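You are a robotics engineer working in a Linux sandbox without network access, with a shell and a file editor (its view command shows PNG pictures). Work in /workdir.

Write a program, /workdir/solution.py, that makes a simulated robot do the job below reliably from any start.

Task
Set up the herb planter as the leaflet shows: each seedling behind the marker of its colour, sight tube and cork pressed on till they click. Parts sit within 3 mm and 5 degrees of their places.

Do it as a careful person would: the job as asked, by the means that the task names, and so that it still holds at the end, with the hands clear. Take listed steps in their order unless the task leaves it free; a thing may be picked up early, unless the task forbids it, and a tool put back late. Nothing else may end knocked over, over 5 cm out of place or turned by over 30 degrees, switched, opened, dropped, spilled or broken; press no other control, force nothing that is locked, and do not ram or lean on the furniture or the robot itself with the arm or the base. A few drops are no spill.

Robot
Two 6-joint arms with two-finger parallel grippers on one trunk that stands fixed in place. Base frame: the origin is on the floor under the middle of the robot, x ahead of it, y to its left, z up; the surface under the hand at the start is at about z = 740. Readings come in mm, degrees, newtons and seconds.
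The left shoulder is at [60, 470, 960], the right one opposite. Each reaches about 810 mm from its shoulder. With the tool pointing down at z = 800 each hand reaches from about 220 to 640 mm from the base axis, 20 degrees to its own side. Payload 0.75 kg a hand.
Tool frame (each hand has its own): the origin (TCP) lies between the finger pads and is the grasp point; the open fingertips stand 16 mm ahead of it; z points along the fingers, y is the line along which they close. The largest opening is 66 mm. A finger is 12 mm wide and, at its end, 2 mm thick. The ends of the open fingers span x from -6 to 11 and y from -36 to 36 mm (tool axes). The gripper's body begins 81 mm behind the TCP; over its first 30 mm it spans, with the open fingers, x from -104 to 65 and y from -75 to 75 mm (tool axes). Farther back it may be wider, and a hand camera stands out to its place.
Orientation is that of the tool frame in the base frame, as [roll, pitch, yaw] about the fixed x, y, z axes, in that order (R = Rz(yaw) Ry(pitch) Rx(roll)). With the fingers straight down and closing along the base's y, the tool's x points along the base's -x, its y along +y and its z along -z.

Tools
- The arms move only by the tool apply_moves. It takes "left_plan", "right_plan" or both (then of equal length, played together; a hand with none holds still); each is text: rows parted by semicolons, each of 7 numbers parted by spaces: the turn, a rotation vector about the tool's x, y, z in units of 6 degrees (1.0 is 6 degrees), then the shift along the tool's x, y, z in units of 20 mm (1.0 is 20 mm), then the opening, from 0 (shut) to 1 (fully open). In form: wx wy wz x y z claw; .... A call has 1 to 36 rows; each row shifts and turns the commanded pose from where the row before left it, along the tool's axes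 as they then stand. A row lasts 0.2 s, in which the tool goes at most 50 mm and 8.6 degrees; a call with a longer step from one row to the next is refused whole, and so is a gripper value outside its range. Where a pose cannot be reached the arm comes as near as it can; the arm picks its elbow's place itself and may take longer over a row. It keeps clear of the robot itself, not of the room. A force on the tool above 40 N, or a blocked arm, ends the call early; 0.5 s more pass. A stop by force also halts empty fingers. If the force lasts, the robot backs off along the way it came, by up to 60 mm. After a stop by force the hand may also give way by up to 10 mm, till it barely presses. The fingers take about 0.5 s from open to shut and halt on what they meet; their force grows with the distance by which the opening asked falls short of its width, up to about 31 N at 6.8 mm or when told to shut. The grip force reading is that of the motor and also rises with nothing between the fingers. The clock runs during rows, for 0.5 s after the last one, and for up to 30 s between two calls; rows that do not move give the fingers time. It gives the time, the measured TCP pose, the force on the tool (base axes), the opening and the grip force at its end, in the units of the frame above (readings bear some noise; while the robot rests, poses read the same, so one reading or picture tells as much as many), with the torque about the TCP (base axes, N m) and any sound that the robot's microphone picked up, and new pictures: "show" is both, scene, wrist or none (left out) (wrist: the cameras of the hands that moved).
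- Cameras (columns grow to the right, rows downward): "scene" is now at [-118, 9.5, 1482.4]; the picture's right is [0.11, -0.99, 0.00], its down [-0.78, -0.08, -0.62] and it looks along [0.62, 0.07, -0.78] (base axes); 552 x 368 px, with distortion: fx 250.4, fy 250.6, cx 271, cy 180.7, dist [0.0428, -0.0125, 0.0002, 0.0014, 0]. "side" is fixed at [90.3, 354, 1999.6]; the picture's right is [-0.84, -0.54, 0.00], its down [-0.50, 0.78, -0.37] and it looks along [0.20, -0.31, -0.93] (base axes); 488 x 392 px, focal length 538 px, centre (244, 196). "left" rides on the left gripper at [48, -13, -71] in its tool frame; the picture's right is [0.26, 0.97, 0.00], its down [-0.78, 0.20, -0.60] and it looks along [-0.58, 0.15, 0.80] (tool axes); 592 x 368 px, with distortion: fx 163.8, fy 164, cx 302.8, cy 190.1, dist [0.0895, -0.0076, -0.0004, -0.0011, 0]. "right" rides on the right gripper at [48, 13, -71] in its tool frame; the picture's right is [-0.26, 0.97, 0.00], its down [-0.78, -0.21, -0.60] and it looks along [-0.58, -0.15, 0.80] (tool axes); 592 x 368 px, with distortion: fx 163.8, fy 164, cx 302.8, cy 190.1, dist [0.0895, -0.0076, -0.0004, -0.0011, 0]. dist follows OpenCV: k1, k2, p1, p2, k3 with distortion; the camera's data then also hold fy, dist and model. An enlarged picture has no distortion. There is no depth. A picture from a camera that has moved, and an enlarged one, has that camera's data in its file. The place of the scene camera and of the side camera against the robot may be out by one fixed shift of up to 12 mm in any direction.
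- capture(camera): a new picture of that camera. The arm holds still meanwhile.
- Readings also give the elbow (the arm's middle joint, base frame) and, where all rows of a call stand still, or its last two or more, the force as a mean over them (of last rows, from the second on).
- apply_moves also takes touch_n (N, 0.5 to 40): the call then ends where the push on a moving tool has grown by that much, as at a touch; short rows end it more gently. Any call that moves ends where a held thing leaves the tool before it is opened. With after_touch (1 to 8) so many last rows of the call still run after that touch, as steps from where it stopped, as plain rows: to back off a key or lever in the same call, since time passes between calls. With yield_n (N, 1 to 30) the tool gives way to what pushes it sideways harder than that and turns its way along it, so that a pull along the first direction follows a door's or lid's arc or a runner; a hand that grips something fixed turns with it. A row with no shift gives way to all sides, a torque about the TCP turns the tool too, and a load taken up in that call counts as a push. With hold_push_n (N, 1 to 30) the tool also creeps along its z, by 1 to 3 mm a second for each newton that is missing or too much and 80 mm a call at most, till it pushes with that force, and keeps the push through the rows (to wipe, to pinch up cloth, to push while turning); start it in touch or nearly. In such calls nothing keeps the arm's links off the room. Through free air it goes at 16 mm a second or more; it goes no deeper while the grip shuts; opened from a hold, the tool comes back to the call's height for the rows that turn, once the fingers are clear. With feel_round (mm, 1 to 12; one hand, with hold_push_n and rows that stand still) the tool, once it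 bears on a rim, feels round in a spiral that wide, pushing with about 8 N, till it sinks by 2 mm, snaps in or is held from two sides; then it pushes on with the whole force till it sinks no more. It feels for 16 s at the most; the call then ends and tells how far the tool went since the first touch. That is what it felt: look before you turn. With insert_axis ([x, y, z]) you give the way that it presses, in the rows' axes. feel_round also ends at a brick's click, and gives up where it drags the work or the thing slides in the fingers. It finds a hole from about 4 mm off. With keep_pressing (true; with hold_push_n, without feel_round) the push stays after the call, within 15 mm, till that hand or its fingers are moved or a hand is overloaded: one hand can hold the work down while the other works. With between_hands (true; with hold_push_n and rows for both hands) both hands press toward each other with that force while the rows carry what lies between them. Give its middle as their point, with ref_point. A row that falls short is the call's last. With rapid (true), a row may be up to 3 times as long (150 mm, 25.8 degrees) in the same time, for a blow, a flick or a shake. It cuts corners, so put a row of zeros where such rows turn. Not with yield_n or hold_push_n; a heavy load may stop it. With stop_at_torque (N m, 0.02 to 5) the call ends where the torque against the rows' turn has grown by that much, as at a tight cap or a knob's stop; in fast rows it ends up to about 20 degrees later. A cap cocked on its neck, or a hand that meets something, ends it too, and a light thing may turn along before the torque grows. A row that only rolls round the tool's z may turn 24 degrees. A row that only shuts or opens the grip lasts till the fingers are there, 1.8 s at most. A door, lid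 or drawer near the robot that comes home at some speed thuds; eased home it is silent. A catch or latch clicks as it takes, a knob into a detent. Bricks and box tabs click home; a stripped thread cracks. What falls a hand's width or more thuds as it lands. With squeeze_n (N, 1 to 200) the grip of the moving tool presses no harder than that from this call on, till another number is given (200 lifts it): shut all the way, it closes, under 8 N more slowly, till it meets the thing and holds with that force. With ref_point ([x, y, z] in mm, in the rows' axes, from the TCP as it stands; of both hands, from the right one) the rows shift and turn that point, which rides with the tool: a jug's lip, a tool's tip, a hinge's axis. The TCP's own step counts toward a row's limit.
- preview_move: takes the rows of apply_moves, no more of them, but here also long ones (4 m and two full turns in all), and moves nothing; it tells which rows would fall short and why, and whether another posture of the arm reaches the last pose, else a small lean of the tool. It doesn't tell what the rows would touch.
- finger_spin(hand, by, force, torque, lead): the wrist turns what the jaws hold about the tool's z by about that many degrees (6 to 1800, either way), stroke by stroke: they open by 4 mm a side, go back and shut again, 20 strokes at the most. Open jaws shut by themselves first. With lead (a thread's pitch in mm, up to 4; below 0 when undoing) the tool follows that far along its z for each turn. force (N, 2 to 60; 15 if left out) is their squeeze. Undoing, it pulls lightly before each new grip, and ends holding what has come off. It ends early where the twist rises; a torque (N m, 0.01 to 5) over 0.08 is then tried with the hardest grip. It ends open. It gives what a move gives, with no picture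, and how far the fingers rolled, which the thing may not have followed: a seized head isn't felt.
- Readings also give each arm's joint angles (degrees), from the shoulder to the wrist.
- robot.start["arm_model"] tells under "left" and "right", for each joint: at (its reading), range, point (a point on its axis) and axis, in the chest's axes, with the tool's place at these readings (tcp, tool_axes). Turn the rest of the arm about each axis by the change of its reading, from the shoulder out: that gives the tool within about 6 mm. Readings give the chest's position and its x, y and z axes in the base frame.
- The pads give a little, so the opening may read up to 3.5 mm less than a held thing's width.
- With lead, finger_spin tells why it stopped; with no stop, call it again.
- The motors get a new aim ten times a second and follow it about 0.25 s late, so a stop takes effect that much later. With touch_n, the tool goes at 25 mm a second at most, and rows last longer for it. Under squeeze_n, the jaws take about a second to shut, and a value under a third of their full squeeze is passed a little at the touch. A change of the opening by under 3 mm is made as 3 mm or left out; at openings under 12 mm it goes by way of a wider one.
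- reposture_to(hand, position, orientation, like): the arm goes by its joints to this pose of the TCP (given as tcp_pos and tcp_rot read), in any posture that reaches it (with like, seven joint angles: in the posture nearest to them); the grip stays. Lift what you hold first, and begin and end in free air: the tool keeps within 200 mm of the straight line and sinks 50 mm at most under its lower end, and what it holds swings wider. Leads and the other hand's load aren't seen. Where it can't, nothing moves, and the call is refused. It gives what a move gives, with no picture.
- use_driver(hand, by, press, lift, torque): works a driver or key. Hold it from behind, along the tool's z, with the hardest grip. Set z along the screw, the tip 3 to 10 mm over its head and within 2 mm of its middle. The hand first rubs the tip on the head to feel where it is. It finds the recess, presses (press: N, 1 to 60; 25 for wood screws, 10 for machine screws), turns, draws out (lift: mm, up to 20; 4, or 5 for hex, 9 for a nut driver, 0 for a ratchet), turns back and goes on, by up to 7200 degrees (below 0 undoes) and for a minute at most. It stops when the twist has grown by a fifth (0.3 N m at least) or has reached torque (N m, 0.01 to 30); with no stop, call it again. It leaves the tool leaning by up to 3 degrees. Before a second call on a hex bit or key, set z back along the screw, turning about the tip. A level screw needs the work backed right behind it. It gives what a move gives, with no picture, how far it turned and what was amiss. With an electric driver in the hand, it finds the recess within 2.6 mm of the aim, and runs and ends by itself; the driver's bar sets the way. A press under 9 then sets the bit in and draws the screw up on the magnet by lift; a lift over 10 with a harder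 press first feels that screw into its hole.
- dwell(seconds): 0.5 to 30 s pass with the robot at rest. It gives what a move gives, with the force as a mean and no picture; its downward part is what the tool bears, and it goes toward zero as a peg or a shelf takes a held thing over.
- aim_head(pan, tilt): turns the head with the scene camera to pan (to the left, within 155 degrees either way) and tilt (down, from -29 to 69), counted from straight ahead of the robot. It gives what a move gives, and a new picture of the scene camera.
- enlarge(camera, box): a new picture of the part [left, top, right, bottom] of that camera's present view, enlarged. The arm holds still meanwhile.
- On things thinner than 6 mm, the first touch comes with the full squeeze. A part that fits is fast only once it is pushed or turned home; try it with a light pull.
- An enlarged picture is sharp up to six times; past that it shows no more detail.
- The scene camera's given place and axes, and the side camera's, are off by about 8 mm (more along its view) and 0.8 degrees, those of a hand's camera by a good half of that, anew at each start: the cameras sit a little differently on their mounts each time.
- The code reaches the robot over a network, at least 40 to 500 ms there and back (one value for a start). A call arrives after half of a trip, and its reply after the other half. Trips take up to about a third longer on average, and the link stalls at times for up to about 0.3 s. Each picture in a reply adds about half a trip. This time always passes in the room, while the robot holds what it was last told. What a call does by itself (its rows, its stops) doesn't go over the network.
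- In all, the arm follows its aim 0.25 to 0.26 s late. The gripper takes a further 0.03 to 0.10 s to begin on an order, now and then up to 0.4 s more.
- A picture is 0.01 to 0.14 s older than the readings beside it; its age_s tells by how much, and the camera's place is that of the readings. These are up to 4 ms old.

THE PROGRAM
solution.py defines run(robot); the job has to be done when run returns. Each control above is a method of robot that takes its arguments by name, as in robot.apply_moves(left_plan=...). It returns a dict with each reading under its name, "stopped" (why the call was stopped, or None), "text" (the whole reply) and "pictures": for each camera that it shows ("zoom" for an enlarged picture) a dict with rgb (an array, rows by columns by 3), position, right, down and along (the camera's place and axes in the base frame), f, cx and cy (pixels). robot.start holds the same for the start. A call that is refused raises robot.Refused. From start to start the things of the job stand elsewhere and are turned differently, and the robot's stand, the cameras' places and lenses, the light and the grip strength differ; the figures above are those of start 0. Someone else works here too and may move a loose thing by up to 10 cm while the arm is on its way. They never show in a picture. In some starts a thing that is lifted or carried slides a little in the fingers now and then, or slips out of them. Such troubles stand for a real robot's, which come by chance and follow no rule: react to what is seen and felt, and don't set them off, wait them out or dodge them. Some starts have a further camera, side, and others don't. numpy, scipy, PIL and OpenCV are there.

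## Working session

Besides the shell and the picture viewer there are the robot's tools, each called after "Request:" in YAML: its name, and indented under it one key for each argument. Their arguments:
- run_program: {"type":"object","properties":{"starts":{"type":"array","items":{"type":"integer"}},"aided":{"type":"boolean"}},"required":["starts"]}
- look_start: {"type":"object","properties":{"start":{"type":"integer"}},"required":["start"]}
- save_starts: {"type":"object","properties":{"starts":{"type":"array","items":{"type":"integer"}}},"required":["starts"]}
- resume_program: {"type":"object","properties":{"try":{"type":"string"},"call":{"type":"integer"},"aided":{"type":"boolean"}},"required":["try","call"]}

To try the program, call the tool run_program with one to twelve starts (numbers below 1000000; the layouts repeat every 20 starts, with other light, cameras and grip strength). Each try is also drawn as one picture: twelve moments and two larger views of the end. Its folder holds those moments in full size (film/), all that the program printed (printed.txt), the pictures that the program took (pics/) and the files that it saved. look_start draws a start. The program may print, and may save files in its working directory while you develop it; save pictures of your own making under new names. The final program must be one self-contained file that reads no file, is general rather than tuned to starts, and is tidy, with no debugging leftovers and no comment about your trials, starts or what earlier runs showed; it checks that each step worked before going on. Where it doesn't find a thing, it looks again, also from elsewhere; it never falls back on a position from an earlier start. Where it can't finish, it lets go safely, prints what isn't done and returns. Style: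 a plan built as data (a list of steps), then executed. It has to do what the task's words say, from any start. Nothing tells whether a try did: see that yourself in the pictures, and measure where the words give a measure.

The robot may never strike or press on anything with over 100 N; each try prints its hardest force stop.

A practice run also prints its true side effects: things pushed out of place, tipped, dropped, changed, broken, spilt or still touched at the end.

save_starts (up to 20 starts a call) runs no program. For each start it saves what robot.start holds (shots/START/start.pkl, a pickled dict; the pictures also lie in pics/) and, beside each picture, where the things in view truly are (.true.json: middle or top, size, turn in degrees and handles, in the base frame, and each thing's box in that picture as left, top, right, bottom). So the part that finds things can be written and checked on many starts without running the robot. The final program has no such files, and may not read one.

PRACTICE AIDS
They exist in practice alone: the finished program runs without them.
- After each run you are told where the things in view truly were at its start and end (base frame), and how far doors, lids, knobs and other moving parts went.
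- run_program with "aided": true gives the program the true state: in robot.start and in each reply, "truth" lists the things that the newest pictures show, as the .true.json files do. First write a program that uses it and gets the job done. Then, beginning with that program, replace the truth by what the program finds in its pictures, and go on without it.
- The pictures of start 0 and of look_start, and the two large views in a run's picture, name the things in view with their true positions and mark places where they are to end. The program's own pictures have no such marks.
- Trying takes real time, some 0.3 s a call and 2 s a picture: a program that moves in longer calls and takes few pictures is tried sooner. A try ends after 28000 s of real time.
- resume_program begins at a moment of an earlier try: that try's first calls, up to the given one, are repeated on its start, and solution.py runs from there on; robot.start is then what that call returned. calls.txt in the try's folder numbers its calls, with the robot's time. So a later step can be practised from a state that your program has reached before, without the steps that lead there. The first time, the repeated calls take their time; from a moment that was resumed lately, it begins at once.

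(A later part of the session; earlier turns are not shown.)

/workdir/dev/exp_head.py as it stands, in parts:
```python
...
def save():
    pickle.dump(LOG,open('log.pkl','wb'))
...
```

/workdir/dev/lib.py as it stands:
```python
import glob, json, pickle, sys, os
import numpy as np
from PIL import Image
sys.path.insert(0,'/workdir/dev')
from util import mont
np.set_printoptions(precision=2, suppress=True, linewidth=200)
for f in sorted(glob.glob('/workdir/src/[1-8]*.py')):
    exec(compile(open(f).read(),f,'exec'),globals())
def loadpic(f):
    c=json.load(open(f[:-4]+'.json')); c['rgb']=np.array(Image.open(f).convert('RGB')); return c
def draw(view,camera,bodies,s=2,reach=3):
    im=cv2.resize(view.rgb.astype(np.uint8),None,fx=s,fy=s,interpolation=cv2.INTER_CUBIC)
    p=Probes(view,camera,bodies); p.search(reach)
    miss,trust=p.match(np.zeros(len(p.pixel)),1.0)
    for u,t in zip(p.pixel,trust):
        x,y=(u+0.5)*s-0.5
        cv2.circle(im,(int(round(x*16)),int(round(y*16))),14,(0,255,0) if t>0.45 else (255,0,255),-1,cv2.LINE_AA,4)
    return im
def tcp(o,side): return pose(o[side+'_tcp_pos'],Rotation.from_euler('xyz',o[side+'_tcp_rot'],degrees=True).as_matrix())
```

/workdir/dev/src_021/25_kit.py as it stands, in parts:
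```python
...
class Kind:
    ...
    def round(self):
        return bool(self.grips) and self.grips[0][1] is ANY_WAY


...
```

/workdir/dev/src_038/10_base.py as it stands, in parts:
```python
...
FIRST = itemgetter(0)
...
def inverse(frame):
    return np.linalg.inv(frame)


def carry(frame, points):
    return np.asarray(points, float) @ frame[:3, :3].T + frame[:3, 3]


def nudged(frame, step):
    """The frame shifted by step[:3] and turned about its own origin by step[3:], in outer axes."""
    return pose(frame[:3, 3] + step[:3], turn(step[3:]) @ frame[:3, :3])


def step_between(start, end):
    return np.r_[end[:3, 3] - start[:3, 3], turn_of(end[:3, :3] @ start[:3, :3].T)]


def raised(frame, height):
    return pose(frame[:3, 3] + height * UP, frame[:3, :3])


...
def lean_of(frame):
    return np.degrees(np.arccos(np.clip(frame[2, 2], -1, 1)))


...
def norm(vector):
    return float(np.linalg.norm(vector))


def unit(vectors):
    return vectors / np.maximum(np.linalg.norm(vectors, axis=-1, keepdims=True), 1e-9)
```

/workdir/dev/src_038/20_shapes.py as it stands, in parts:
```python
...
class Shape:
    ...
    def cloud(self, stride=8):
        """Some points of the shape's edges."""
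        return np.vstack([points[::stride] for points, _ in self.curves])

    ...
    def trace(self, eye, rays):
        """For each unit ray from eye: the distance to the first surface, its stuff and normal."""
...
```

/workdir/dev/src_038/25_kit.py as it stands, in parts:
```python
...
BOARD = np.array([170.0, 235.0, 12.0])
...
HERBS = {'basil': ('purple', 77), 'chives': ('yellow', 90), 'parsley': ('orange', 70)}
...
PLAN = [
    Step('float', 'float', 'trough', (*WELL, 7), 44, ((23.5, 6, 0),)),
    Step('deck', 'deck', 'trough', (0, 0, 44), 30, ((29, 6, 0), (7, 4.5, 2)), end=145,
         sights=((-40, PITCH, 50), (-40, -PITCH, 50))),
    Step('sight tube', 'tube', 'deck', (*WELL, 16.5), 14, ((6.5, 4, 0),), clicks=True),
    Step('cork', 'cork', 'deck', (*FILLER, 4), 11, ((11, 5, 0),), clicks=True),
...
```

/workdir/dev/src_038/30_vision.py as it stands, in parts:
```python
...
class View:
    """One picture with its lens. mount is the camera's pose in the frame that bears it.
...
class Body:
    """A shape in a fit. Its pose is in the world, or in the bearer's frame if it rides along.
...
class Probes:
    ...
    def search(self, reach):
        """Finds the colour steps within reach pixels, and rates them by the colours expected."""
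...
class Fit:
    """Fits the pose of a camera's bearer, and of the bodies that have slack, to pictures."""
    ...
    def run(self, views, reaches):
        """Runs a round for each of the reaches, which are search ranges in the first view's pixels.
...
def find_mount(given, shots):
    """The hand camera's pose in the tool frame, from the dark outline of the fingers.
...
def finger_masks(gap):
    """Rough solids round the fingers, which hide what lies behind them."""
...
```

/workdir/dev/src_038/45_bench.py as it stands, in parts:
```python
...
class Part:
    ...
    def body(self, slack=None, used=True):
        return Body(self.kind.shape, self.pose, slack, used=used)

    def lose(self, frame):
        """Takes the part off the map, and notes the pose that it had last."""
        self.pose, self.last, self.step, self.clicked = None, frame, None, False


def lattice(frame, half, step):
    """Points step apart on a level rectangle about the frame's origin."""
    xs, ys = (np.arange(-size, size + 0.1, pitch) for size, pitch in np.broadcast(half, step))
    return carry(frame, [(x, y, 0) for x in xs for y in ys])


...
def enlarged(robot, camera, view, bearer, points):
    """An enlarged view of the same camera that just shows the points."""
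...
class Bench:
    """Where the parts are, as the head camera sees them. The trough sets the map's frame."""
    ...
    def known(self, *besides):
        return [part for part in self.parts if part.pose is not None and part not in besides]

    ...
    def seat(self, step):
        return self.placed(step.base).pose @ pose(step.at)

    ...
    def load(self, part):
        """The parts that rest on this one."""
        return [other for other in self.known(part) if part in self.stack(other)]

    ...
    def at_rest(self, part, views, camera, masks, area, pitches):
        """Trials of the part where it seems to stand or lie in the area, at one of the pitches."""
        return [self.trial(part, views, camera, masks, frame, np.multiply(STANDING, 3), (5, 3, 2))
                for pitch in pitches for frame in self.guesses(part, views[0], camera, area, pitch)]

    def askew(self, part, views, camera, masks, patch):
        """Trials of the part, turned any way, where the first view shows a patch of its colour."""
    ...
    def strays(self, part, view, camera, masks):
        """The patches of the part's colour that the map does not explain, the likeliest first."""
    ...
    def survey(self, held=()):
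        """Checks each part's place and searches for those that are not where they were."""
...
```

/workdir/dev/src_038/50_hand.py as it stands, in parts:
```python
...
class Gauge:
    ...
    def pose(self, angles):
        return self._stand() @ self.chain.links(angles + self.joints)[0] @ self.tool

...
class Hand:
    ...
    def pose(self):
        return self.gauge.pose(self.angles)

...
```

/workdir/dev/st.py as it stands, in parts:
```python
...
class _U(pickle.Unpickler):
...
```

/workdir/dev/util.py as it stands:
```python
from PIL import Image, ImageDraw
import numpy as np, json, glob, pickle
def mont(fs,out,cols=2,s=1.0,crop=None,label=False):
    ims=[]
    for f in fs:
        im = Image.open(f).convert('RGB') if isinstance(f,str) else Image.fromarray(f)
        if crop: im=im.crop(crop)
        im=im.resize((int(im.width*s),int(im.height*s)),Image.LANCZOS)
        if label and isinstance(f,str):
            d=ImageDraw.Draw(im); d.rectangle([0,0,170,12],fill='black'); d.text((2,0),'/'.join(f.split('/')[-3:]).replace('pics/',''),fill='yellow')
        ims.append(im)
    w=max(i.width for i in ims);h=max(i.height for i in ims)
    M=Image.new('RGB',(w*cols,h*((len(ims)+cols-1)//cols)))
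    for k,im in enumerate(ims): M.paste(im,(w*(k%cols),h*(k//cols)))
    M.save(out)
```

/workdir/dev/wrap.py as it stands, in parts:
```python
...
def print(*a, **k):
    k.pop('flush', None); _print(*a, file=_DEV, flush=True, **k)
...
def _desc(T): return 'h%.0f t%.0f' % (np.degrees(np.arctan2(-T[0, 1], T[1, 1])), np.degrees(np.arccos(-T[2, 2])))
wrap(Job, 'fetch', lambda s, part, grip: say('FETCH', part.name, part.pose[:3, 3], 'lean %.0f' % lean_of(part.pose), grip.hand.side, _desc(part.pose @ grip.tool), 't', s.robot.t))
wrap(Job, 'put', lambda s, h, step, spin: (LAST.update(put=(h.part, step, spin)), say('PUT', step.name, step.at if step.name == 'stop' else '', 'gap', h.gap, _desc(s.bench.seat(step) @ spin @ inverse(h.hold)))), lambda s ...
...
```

View /workdir/dev/o1.png

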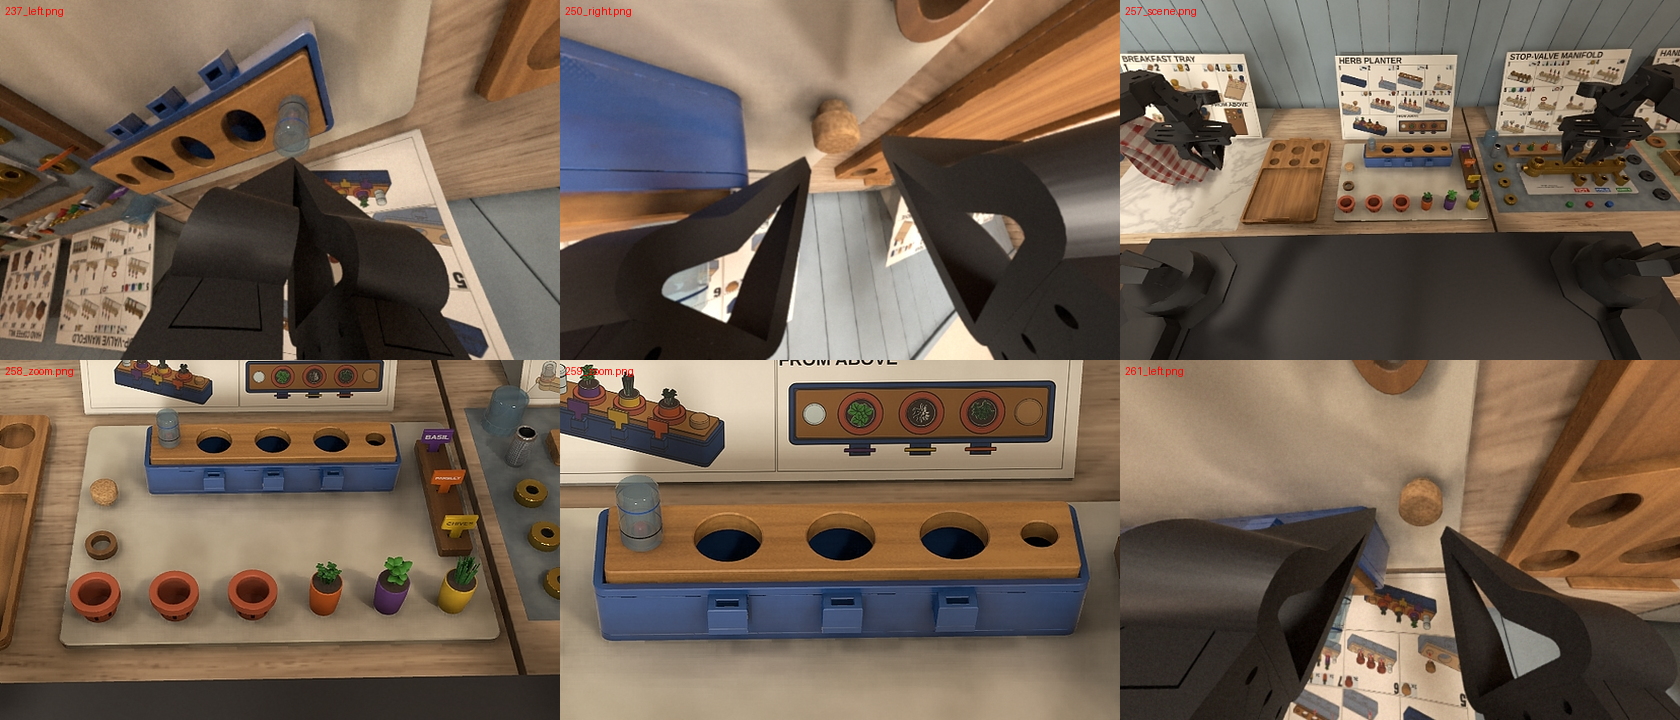

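View /workdir/dev/o.png

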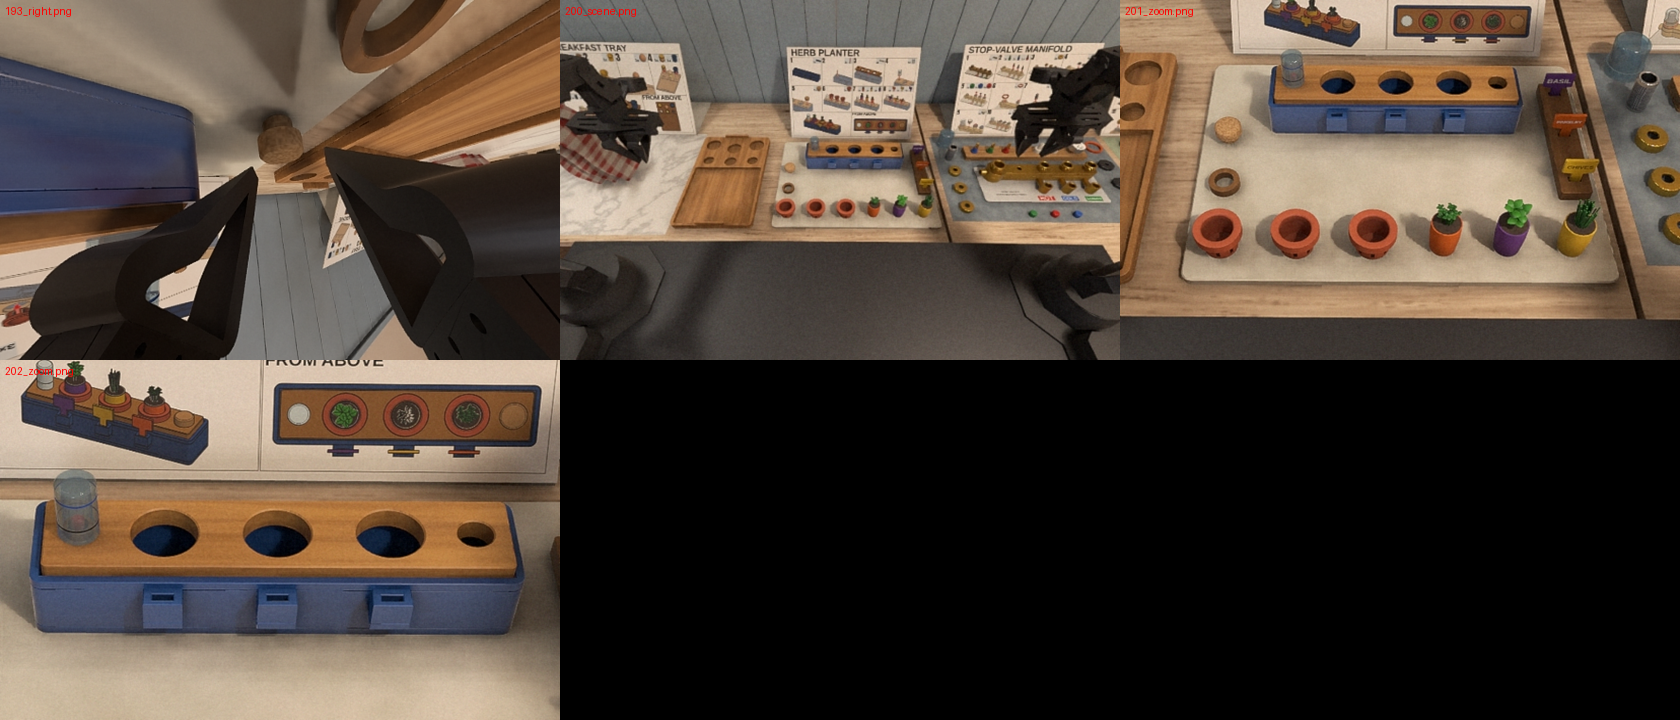

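```bash
cd /workdir && ls runs/038_start302/pics | grep png | awk -F_ '($1<22)||($1>545 && $1<570)' | tr '\n' ' '; cat > dev/t80.py <<'P'
from lib import *
import time
D='/workdir/runs/038_start302/pics/'
def pic(n): return loadpic(glob.glob(D+'%03d_*.png'%n)[0]) if isinstance(n,int) else loadpic(D+n+'.png')
class Fake:
    def __init__(s,files): s.f=list(files)
    def capture(s,camera): return {'pictures':{camera:pic(s.f.pop(0))}}
    def aim_head(s,**k): return {'pictures':{'scene':pic(s.f.pop(0))}}
    def enlarge(s,camera,box): return {'pictures':{'zoom':pic(s.f.pop(0))}}
b=Bench(Fake([4,5,6,7,8])); b.survey()
for st in PLAN[:10]:
    p=[p for p in b.parts if p.name==st.kind and not p.step][0]; p.pose=b.seat(st); p.step=st
m=[p for p in b.parts if p.name=='basil marker'][0]; m.lose(b.seat(PLAN[10]))
b.robot=Fake([548,549,550]); b.survey()
v=View(pic(548)); b.robot=Fake([549]); cam=b.fix@v.given
z=enlarged(b.robot,'scene',v,cam,np.array([[500,0,750.],[400,0,750]]))
t=time.time(); tr=b.at_rest(m,[z],cam,(),(b.board.pose,BOARD[:2]+60),m.kind.falls); print(time.time()-t)
for s,f in tr: print(round(s,2),f[:3,3],lean_of(f))
pickle.dump([(p.name,p.pose,p.step and p.step.name) for p in b.parts],open('/workdir/dev/b302.pkl','wb'))
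P
cd dev && python3 t80.py; cat st.py
```

```text
000_left.png 000_right.png 000_scene.png 000_side.png 004_scene.png 005_zoom.png 006_scene.png 007_zoom.png 008_zoom.png 011_left.png 013_left.png 016_left.png 020_right.png 548_scene.png 549_zoom.png 550_zoom.png 552_left.png 553_left.png 554_zoom.png 556_left.png 557_left.png 558_zoom.png 560_left.png 561_left.png 562_zoom.png 566_scene.png 567_zoom.png 568_zoom.png 3.1869964599609375
1.0 [323.11  69.31 754.  ] 90.00000132895268
0.49 [397.05  56.36 754.  ] 89.99999996597374
0.35 [360.31  10.03 754.  ] 89.99999934342381
0.5 [395.11  24.66 754.  ] 89.99999980563669
from lib import *
import io
class _U(pickle.Unpickler):
    def persistent_load(s, p): return {'robot': lambda: None, 'kind': lambda: KINDS[p[1]], 'step': lambda: PLAN[p[1]], 'cls': lambda: globals()[p[1]]}[p[0]]()
def state(run,call=None):
    S=pickle.load(open(glob.glob('/workdir/runs/%s/states.pkl'%run)[0],'rb'))
    call=max(c for c in S if call is None or c<=call)
    j=Job.__new__(Job);j.__dict__.update(_U(io.BytesIO(S[call])).load());return j,call
def desc(T): return 'h%.0f t%.0f' % (np.degrees(np.arctan2(-T[0, 1], T[1, 1])), np.degrees(np.arccos(-T[2, 2])))
```

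```bash
cd /workdir/dev && cat > t81.py <<'P'
from lib import *
import time
D='/workdir/runs/038_start302/pics/'
def pic(n): return loadpic(glob.glob(D+'%03d_*.png'%n)[0]) if isinstance(n,int) else loadpic(D+n+'.png')
class Fake:
    def __init__(s,files): s.f=list(files)
    def enlarge(s,camera,box): return {'pictures':{'zoom':pic(s.f.pop(0))}}
b=Bench(None)
for p,(n,P,st) in zip(b.parts,pickle.load(open('b302.pkl','rb'))): p.pose=P; p.step=st and [s for s in PLAN if s.name==st][0]
m=[p for p in b.parts if p.name=='basil marker'][0]
r,d,a=np.array([0.26,0.97,0]),np.array([-0.78,0.2,-0.6]),np.array([-0.58,0.15,0.8])
U,_,Vt=np.linalg.svd(np.c_[r,d,a]); given=pose((48,-13,-71),U@Vt)
shots=[(View(pic('000_left')),65.9),(View(pic(11)),20),(View(pic(13)),40),(View(pic(16)),60)]
mount,sh=find_mount(given,shots); print(mount[:3,3],sh)
def locate(n):
    v=View(pic(n),mount); read=v.given@inverse(given)
    places=np.vstack([lattice(raised(b.trough.pose,rise),(70,70),5) for rise in (-24,-12,0,12,24)])
    bodies=[p.body() for p in b.known()]+[finger_masks(66)]
    best=None
    for k in range(8):
        g=np.random.default_rng(k); f=Fit(nudged(read,g.normal(size=6)*(8,8,8,2,2,2)),(15,15,15,4,4,4),bodies).run([v],(40,20,10,5,3,2))
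        if best is None or f.support>best.support: best=f
    print(n,best.support,step_between(read,best.bearer)); return v,best.bearer
views=[];frames=[]
for n in (557,561):
    v,P=locate(n); z=enlarged(Fake([n+1]),'left',v,P,np.array([[500,0,750.],[400,0,750]])); frames.append(P); z.drift=inverse(frames[0])@P@z.drift; views.append(z)
pickle.dump((views,frames),open('v302.pkl','wb'))
z=views[0]; c=frames[0]@z.drift@z.mount; t=(752-c[2,3])/c[2,2]; spot=c[:3,3]+t*c[:3,2]; print(spot)
area=(pose((*spot[:2],752)),(45,45)); masks=[finger_masks(66)]
found=b.at_rest(m,views,frames[0],masks,area,(0,90))
for patch in b.strays(m,views[0],frames[0],masks)[:1]:
    print('patch',patch.size,patch.middle); found+=b.askew(m,views,frames[0],masks,patch)
found.sort(key=lambda e:-e[0])
for s,f in found[:6]: print(round(s,2),f[:3,3],lean_of(f))
ims=[]
for z in views:
    ims.append(draw(z,frames[0],[p.body(used=False) for p in b.known()]+masks+[Body(m.kind.shape,found[0][1])],s=1.5))
Image.fromarray(np.hstack(ims)).save('o.png')
P
python3 t81.py
```

```text
[ 43.8  -14.59 -65.84] 0.6563672616828142
557 0.8703530756389947 [15.18 -3.46 -0.17  1.73 -0.93 -1.45]
561 0.8156064706121305 [12.35 -3.52  0.23  1.58 -1.57 -1.12]
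[655.69 213.43 752.  ]
patch 586 [512.79 144.89 785.14]
0.75 [525.27 141.73 742.36] 4.34099338025918
0.67 [514.72 142.13 748.23] 4.478697278747892
0.63 [502.34 142.35 749.7 ] 39.61759810608789
0.55 [530.09 146.74 809.75] 162.4564003977409
0.54 [561.01 144.29 784.27] 90.26691643266479
0.46 [505.69 141.9  748.43] 31.408399695166832
```

View /workdir/dev/o.png

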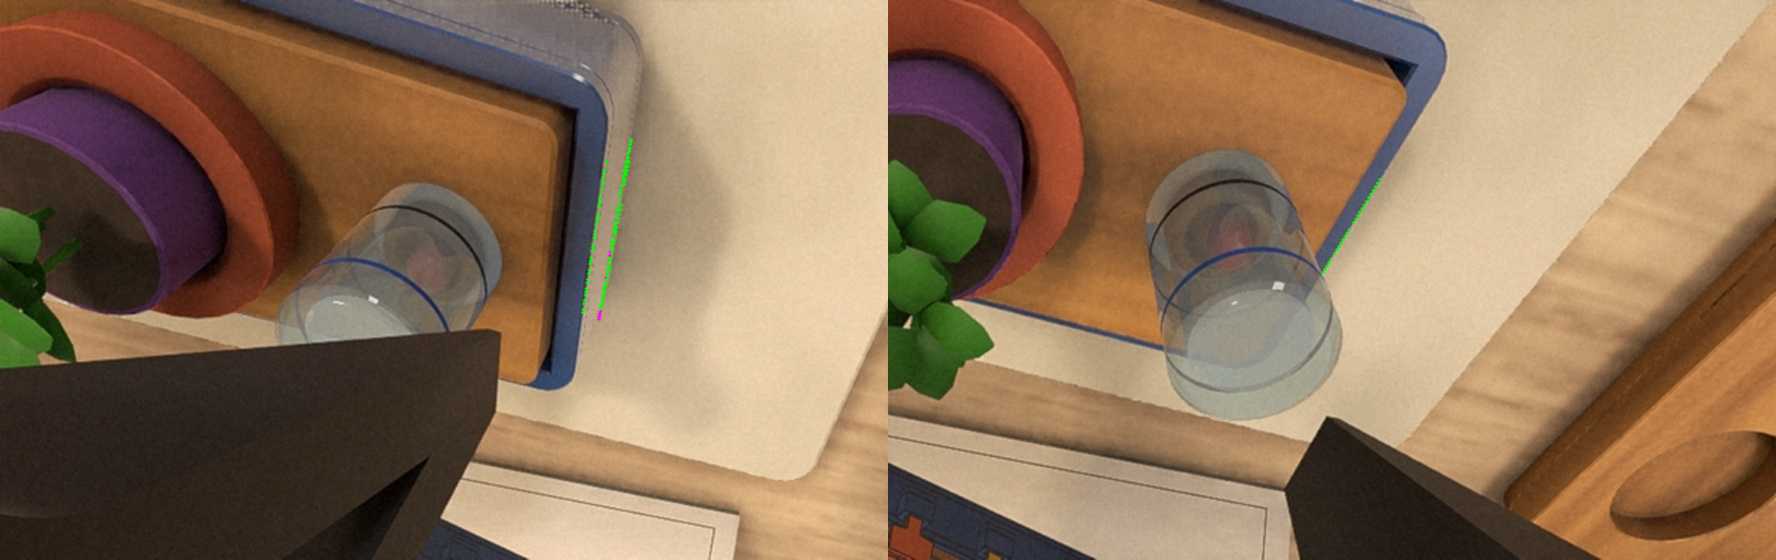

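```bash
cd /workdir/dev && cat > t82.py <<'P'
from st import *
from st import _U
import time
out=[]
for f in sorted(glob.glob('/workdir/runs/*/search.pkl'))[int(sys.argv[1])::2]:
    for raw in pickle.load(open(f,'rb')):
        try: e=_U(io.BytesIO(raw)).load()
        except Exception as x: print(f[14:-11],'unloadable',x); break
        if e['what']!='examine': continue
        b,part,views,cam,masks,area=[e[k] for k in ('bench','part','view','camera','masks','area')]
        try:
            found=[(*t,'r') for t in b.at_rest(part,views,cam,masks,area,(0,*part.kind.falls))]
            for patch in b.strays(part,views[0],cam,masks)[:1]: found+=[(*t,'a') for t in b.askew(part,views,cam,masks,patch)]
        except Exception as x: print(f[14:-11],'err',repr(x)); continue
        s,P,how=max(found,key=FIRST)
        eye=(cam@views[0].mount)[:3,3]; pts=carry(P,part.kind.shape.cloud())
        ex=np.mean(trace([p.body() for p in b.known(part)],np.eye(4),eye,unit(pts-eye),'table')[0]>np.linalg.norm(pts-eye,axis=1)-1)
        mid=carry(P,part.kind.shape.middle)
        key=part.name.split()[-1] if part.name.split()[0] not in HERBS else part.name
        tr=[q for q in e['truth'] or () if key in q['name']]
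        d=min([norm(np.array(q['centre'])-mid) for q in tr],default=-1)
        print(f[14:-11],e['call'],part.name,how,'s %.2f ex %.2f'%(s,ex),mid.round(),'lean %.0f'%lean_of(P),'d %.0f'%d,flush=True)
P
ls ../runs/*/search.pkl | wc -l; export OMP_NUM_THREADS=1 OPENBLAS_NUM_THREADS=1; (timeout 560 python3 t82.py 0 > /tmp/a0.txt 2>&1 &); timeout 560 python3 t82.py 1 > /tmp/a1.txt 2>&1; sleep 3; cat /tmp/a0.txt /tmp/a1.txt | grep -v unloadable | sort -k1,1 | cut -c1-120 | head -70; grep -c unloadable /tmp/a0.txt /tmp/a1.txt
```

```text
9
       ~^^^^^^^^
       ~^^^^^^^^
    if e['what']!='examine': continue
    if e['what']!='examine': continue
  File "/workdir/dev/t82.py", line 9, in <module>
  File "/workdir/dev/t82.py", line 9, in <module>
KeyError: 'what'
KeyError: 'what'
Traceback (most recent call last):
Traceback (most recent call last):
/tmp/a0.txt:0
/tmp/a1.txt:0
```

```bash
cd /workdir/dev && ls ../runs/*/search.pkl | tr '\n' ' '; sed -i "s/e\['what'\]!='examine'/e.get('what')!='examine'/" t82.py; export OMP_NUM_THREADS=1 OPENBLAS_NUM_THREADS=1; (timeout 560 python3 t82.py 0 > /tmp/a0.txt 2>&1 &); timeout 560 python3 t82.py 1 > /tmp/a1.txt 2>&1; sleep 20; cat /tmp/a0.txt /tmp/a1.txt | grep -v unloadable | sort -k1,1 | cut -c1-120 | head -70; grep -c unloadable /tmp/a0.txt /tmp/a1.txt
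```

```text
../runs/031_start140/search.pkl ../runs/031_start143/search.pkl ../runs/031_start146/search.pkl ../runs/031_start148/search.pkl ../runs/033_start180/search.pkl ../runs/034_start206/search.pkl ../runs/034_start208/search.pkl ../runs/034_start210/search.pkl ../runs/034_start214/search.pkl 033_start180 531 basil marker r s 0.85 ex 0.28 [ 571. -117.  779.] lean 0 d 24
033_start180 590 chives marker r s 0.93 ex 1.00 [ 457. -269.  742.] lean 90 d 23
033_start180 700 parsley marker r s 0.94 ex 1.00 [ 465. -124.  754.] lean 90 d 24
034_start206 105 float a s 0.78 ex 1.00 [617. 152. 787.] lean 107 d 17
034_start206 122 float a s 0.79 ex 1.00 [616. 152. 788.] lean 106 d 17
034_start206 139 float a s 0.77 ex 1.00 [616. 152. 789.] lean 105 d 17
034_start206 156 float a s 0.73 ex 1.00 [616. 152. 790.] lean 98 d 17
034_start206 173 float a s 0.79 ex 1.00 [616. 152. 788.] lean 106 d 17
034_start206 399 chives marker r s 0.91 ex 0.94 [474. -53. 754.] lean 90 d 17
034_start206 54 float a s 0.80 ex 1.00 [619. 154. 785.] lean 116 d 18
034_start206 71 float a s 0.68 ex 1.00 [615. 152. 790.] lean 98 d 17
034_start206 88 float a s 0.78 ex 1.00 [617. 153. 788.] lean 107 d 17
034_start208 518 basil seedling a s 0.88 ex 1.00 [453. -47. 769.] lean 89 d 17
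034_start208 674 basil marker r s 0.92 ex 0.88 [ 648. -232.  754.] lean 90 d 18
034_start208 708 basil marker r s 0.96 ex 1.00 [451. -80. 754.] lean 90 d 18
034_start208 835 chives marker a s 0.90 ex 1.00 [ 486. -225.  763.] lean 109 d 18
034_start208 866 chives marker a s 0.90 ex 1.00 [ 484. -223.  755.] lean 91 d 18
034_start208 903 chives marker r s 0.88 ex 1.00 [455. -76. 754.] lean 90 d 18
034_start210 621 basil marker a s 0.78 ex 0.88 [ 566. -133.  775.] lean 40 d 5
034_start210 655 basil marker a s 0.49 ex 0.27 [446.  22. 740.] lean 152 d 29
034_start210 663 basil marker a s 0.46 ex 0.50 [435.  12. 748.] lean 19 d 19
034_start210 696 basil marker a s 0.20 ex 0.88 [ 520. -109.  794.] lean 3 d 154
034_start210 704 basil marker r s 0.18 ex 0.42 [ 559. -138.  754.] lean 90 d 198
034_start210 717 basil marker a s 0.33 ex 0.34 [574. 164. 811.] lean 8 d 208
034_start210 725 basil marker r s 0.09 ex 0.77 [514.  40. 807.] lean 0 d 92
034_start210 733 basil marker r s 0.08 ex 0.53 [515. 166. 754.] lean 90 d 171
034_start210 756 basil marker a s 0.34 ex 0.44 [440.   6. 751.] lean 60 d 19
034_start210 774 basil marker a s 0.14 ex 0.62 [522. -81. 811.] lean 159 d 138
034_start214 575 basil marker r s 0.15 ex 0.70 [ 464. -111.  807.] lean 0 d 190
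034_start214 583 basil marker r s 0.07 ex 1.00 [ 455. -130.  779.] lean 0 d 180
034_start214 595 basil marker a s 0.80 ex 1.00 [ 605. -230.  753.] lean 112 d 7
034_start214 612 basil marker a s 0.77 ex 1.00 [ 605. -230.  752.] lean 112 d 8
034_start214 629 basil marker a s 0.75 ex 1.00 [ 605. -230.  753.] lean 112 d 8
034_start214 646 basil marker a s 0.75 ex 1.00 [ 605. -230.  753.] lean 112 d 8
034_start214 663 basil marker a s 0.74 ex 1.00 [ 605. -230.  752.] lean 112 d 8
034_start214 691 basil marker a s 0.79 ex 1.00 [ 605. -230.  753.] lean 112 d 8
034_start214 708 basil marker a s 0.75 ex 1.00 [ 605. -230.  753.] lean 112 d 8
034_start214 787 parsley marker a s 0.87 ex 1.00 [ 464. -248.  779.] lean 180 d 7
034_start214 822 parsley marker a s 0.78 ex 1.00 [ 381. -128.  780.] lean 180 d 8
/tmp/a0.txt:0
/tmp/a1.txt:0
```

```bash
cd /workdir && for r in runs/029_* runs/032_* runs/036_*; do awk -v r=${r#runs/} '/FETCH .* marker/{f=$0; sub(/.*lean [0-9]+ /,"",f); sub(/ t [0-9.]+$/,"",f); n=$3; s=""; on=1} on&&/sink/{s=$0; sub(/.*sink/,"",s); sub(/ F .*/,"",s)} on&&/shut/{g=$NF; sh=1} on&&sh&&/fit/{h=$0; sub(/.*marker /,"",h); print r,n,f,"sink",s,"gap",g,"hand",h; on=0; sh=0} on&&/Trouble/{print r,n,f,"sink",s,"gap",g,"TROUBLE",$0; on=0; sh=0}' $r/dev.txt; done | awk '{h=$4; sub(/h/,"",h); if (h>=8||h<=-8||/TROUBLE/) print}' | cut -c1-170 | sort -k4,4 | head -60
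```

```text
029_start141 chives right h-0 t20 sink  1 [ 0.4  0.3  0.7  0.2 -0.3  0.2] gap 34.8 hand [-0.1  0.3  0.3  0.3  0.6  0.3] 234/1.00
029_start141 parsley right h-0 t10 sink  1 [ 1.9  0.6  0.2  0.2 -1.   0.1] gap 34.8 hand [ 0.3  0.2 -0.   0.5 -0.3  0.3] 220/1.00
029_start142 chives right h-0 t25 sink  1 [ 0.7  0.7  0.8  0.3 -0.5  0.1] gap 35.0 hand [-0.3  0.5 -0.4  0.2 -1.6  0.3] 247/0.98
029_start142 parsley right h-0 t10 sink  1 [ 1.2  0.2  0.4  0.1 -0.6 -0. ] gap 35.0 hand [-0.1  0.3 -0.4  0.1 -1.   0. ] 216/1.00
029_start144 chives right h-0 t25 sink  1 [-0.2 -0.6 -0.6 -0.5 -0.3  0.2] gap 34.8 hand [-0.6 -0.4 -0.4  0.8 -1.8  0.4] 246/0.97
029_start144 parsley right h-0 t10 sink  1 [ 0.1  0.4 -1.  -0.1 -0.5  0.2] gap 34.8 hand [-1.5  0.2  1.3 -0.1  0.8  0.2] 220/0.97
029_start147 chives right h-0 t20 sink  1 [ 0.2  2.  -0.5  0.8 -1.1  0.3] gap 35.0 hand [-1.   1.8  0.3  0.8  1.7 -0.5] 237/0.99
029_start147 parsley right h-0 t10 sink  2 [-0.5 -0.2 -1.6 -0.3  0.2 -0.2] gap 34.8 hand [ 0.   0.2 -0.1  0.5 -0.7 -0.2] 215/0.98
029_start152 basil right h-0 t25 sink  2 [ 0.5 -0.4 -0.9 -0.3 -0.1 -0.3] gap 34.7 hand [-0.1 -0.3 -0.8  1.  -3.   0.3] 247/0.90
029_start152 chives right h-0 t50 sink  2 [ 0.2  0.3 -1.3  0.   0.3  0.3] gap 34.7 hand [-1.4  0.5  1.7  0.5  3.1  0.4] 270/0.99
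029_start152 parsley right h-0 t25 sink  1 [ 0.7  0.2 -0.6 -0.2 -0.3 -0.2] gap 34.7 hand [-1.2 -0.2  0.6  1.   1.2  0.8] 246/0.96
029_start158 basil right h-0 t15 sink  1 [ 1.   0.3 -0.   0.  -0.2 -0.1] gap 34.8 hand [-0.7  0.2 -0.8  0.3 -1.4 -0.1] 218/0.98
032_start180 chives right h-0 t20 sink  1 [-0.   0.1 -1.5  0.5 -0.3 -0.2] gap 34.9 hand [-1.2  0.2  1.3  0.4  1.6  0.3] 226/0.99
036_start243 chives right h-0 t10 sink  1 [ 0.6 -0.1 -0.5 -0.1  0.1 -0.1] gap 34.9 hand [-0.4  0.   0.3  0.4 -1.2  0.4] 216/0.97
036_start254 chives right h-0 t10 sink  1 [ 1.1 -0.2  0.4 -0.3 -0.   0.2] gap 35.0 hand [-0.3 -0.1  0.3 -0.  -0.2  0.2] 210/0.99
036_start257 chives right h-0 t20 sink  1 [ 0.6  0.2  0.2 -0.2 -0.3 -0.1] gap 34.7 hand [-0.1  0.  -0.4  0.4 -0.7 -0.2] 235/0.97
036_start270 basil left h-0 t40 sink  1 [ 0.4 -0.8  0.3  0.4  0.7  0. ] gap 34.9 hand [-0.2 -1.4 -0.6 -0.2 -2.3  0.7] 257/0.91
036_start270 parsley right h-0 t30 sink  1 [ 0.1  0.1 -1.9 -0.2 -0.8 -0.1] gap 34.9 hand [-0.1  0.1 -0.1  0.8 -1.9  0.2] 246/0.98
029_start140 chives right h-1 t20 sink  1 [-0.4  0.3 -0.9 -0.2  1.3  0.2] gap 34.8 hand [-0.2  0.4 -1.1 -0.2 -1.2 -0.2] 226/0.97
029_start140 parsley right h-1 t10 sink  1 [ 0.1  0.5  0.1  0.4 -0.1  0.2] gap 34.8 hand [-0.6  0.3  0.3  0.3 -0.8  0.6] 210/0.97
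029_start143 parsley right h-1 t10 sink  1 [ 0.3 -0.7 -0.9 -0.3 -0.4 -0.2] gap 34.9 hand [-1.3 -0.2  1.3  0.6  0.8  0.4] 209/0.99
029_start145 chives right h-1 t20 sink  1 [ 0.7  1.3  0.8  0.8 -0.7  0.2] gap 35.0 hand [-0.6  1.2  0.1 -0.1 -1.2 -0.9] 242/0.97
029_start145 parsley right h-1 t10 sink  1 [ 1.6  0.8  0.5  0.1 -0.6 -0.1] gap 35.0 hand [-0.1  0.7 -0.1 -0.3 -0.8 -0.1] 224/0.98
029_start149 chives right h-1 t10 sink  1 [ 1.5  0.8  0.1 -0.2 -0.3  0.3] gap 34.9 hand [-0.9 -0.4  1.3  0.7  1.3  0. ] 215/0.99
029_start156 chives right h-1 t15 sink  1 [ 1.4  0.6  0.7  0.3 -0.5 -0.1] gap 34.7 hand [-0.1  1.   0.2  0.   1.  -0.2] 230/1.00
029_start156 parsley right h-1 t10 sink  1 [ 1.4  0.2  0.2 -0.3 -1.1 -0.3] gap 34.7 hand [-0.3  0.1  0.7  0.6  0.4  0.1] 223/1.00
029_start159 basil right h-1 t30 sink  1 [-0.2 -0.2 -1.4  0.1  0.2  0.1] gap 34.8 hand [-0.7 -0.3 -0.5  1.  -2.3  0.3] 245/0.98
032_start180 parsley right h-1 t10 sink  1 [ 0.4  0.5 -0.4 -0.2 -0.4  0.3] gap 34.9 hand [-1.2 -0.3  1.3  0.9 -0.1  0.4] 208/0.98
032_start186 basil right h-1 t40 sink  2 [ 0.6  0.3 -1.8 -0.  -0.3 -0. ] gap 34.6 hand [-1.   0.1  1.3  1.   3.5  0.4] 256/1.00
032_start186 parsley right h-1 t35 sink  2 [ 0.4  0.2 -0.5  0.2 -0.7  0.1] gap 34.6 hand [-1.7  0.2  2.1  0.3 10.4  0.6] 261/0.95
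032_start190 basil right h-1 t30 sink  1 [ 0.2  0.1 -1.3 -0.9  0.1  0.4] gap 34.9 hand [-2.8 -0.2  3.4  1.3 13.6  0.8] 258/0.88
032_start190 parsley right h-1 t30 sink  1 [ 0.2  0.3 -0.7  0.5 -0.   0.1] gap 34.9 hand [-0.2  0.2 -0.4  0.6 -3.1  0.1] 247/0.91
036_start241 chives right h-1 t20 sink  1 [ 1.  -0.4 -0.7 -0.6 -0.6 -0.2] gap 34.8 hand [ 0.2 -0.6 -0.6  0.3 -1.4 -0.2] 231/0.95
036_start241 parsley right h-1 t10 sink  1 [ 1.3  0.7 -0.5  0.4 -1.  -0.1] gap 34.8 hand [-0.5  0.   1.1  0.4 -0.2  0.3] 213/0.96
036_start243 parsley right h-1 t10 sink  1 [ 0.5 -0.  -0.  -0.2  0.   0.2] gap 34.9 hand [-0.5  0.3  1.2  0.2 -0.2  0.5] 211/0.98
036_start246 parsley right h-1 t35 sink  1 [ 0.8  0.7 -0.2 -0.1 -0.8 -0. ] gap 35.0 hand [-1.5  0.8  2.5  0.8 10.8  0.6] 270/0.99
036_start248 chives right h-1 t20 sink  1 [ 0.7 -0.6  0.5 -0.3  0.1 -0.1] gap 34.7 hand [ 0.3 -0.3  0.   1.1 -0.4  0.5] 237/0.93
036_start248 parsley right h-1 t15 sink  1 [ 1.6  0.5 -0.5  0.  -0.8 -0.1] gap 34.7 hand [-0.   0.7  0.6  0.8 -0.8  0.1] 221/0.98
036_start250 basil right h-1 t30 sink  1 [ 0.6 -0.6 -1.8 -0.4 -0.1 -0.4] gap 35.0 hand [-0.8  0.  -0.1  0.7 -0.9  0.1] 245/0.99
036_start250 parsley right h-1 t25 sink  1 [ 1.   1.   0.5  0.3 -0.8  0.1] gap 35.0 hand [-0.8  0.9  0.6  0.   0.5  0.3] 236/1.00
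036_start252 basil right h-1 t25 sink  1 [-0.5 -0.4 -1.3 -0.2  0.6  0.1] gap 34.9 hand [-0.3 -0.2 -0.8  0.3 -1.9  0.3] 230/0.95
036_start252 chives right h-1 t50 sink  2 [-0.5 -0.3 -1.  -1.   0.7  0.1] gap 34.9 hand [-0.6 -1.  -0.5  0.8 -2.6  0. ] 263/0.99
036_start252 parsley right h-1 t25 sink  2 [ 0.8  0.7  0.4 -0.  -0.8  0.1] gap 34.9 hand [ 0.   0.7 -0.8  0.5 -2.3  0.2] 243/0.99
036_start254 basil right h-1 t15 sink  2 [ 0.8  0.4 -1.3 -0.1 -0.2  0.2] gap 35.0 hand [-0.7 -0.   0.  -0.2 -0.7 -0. ] 216/0.99
036_start257 parsley right h-1 t10 sink  1 [ 0.1 -0.   0.1 -0.6 -0.  -0.1] gap 34.9 hand [-0.1 -0.1  0.3  0.5 -0.7  0.4] 208/0.97
036_start259 basil left h-1 t35 sink  2 [ 0.1  0.1 -0.1  0.2  0.2  0.2] gap 34.8 hand [-0.3 -0.  -0.4 -1.2 -2.3 -0.1] 257/0.93
036_start259 chives right h-1 t30 sink  2 [-1.1  0.5 -1.9  0.1  0.   0.1] gap 34.8 hand [-0.8 -0.1  0.1  0.3  0.7  0. ] 245/0.96
036_start259 parsley right h-1 t15 sink  1 [-0.6 -1.  -0.2 -0.3 -0.4 -0.3] gap 35.1 hand [ 0.2 -0.8 -1.3 -0.3 -1.7  1.7] 222/0.97
036_start266 basil right h-1 t35 sink  1 [ 0.3  0.7 -0.1  0.1 -0.1  0.3] gap 34.9 hand [-0.4  0.3  0.2  0.7 -2.8  0.6] 255/0.94
036_start266 parsley right h-1 t35 sink  1 [-0.2  0.3 -0.3  0.1  0.1  0.3] gap 34.9 hand [-1.9  0.3  2.4  1.1 11.4  1. ] 261/0.98
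036_start270 basil right h-1 t30 sink  1 [-0.1 -0.1 -2.1 -0.8  0.5  0. ] gap 34.9 hand [-0.4  0.3 -0.5  0.3 -2.6  0.1] 247/0.99
036_start266 basil left h-10 t45 sink  3 [ 0.1 -0.5 -2.3 -0.6  0.6  0.1] gap 34.6 hand [-1.  -0.1  0.5  0.8  6.6 -0.7] 277/0.74
032_start186 basil left h-12 t45 sink  1 [ 0.7  0.5  0.3 -0.   0.1  0.1] gap 35.0 hand [-0.7  0.1 -0.5  0.5 -1.4 -2.6] 280/0.94
036_start246 basil left h-12 t45 sink  1 [ 0.6 -0.4  0.4  0.2  0.2  0.2] gap 34.7 hand [-1.  -0.7  0.4  0.2  3.7 -0.3] 274/0.95
036_start246 chives left h-12 t45 sink  1 [ 0.3  0.2  0.4  0.2 -0.4  0.1] gap 34.7 hand [-0.5  0.1 -0.2 -0.2 -1.  -1.2] 278/0.98
029_start143 basil right h-2 t25 sink  2 [-0.   0.4 -1.9  0.7  0.2  0.3] gap 34.9 hand [-1.   0.6 -0.2  0.  -1.3  0.3] 231/0.97
029_start143 chives right h-2 t10 sink  1 [ 0.7 -0.2 -0.  -0.3 -0.3  0.2] gap 34.9 hand [-0.1 -0.   0.3  0.4  0.7  0.4] 213/0.99
029_start149 basil right h-2 t25 sink  1 [ 0.9  0.8 -0.5  0.1 -0.5  0.3] gap 34.9 hand [ 0.1  0.6  0.1  0.2 -2.   0.5] 243/0.91
036_start243 basil right h-2 t25 sink  2 [ 0.7 -0.2 -1.8  0.1 -0.4 -0.3] gap 34.9 hand [-0.2 -0.4 -0.3  1.  -2.9  0.7] 239/0.93
036_start246 basil right h-2 t35 sink  2 [ 0.7  0.6 -0.4 -0.4 -0.2  0.2] gap 35.0 hand [-1.9  0.6  2.5  0.8 10.2  0.7] 264/1.00
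```

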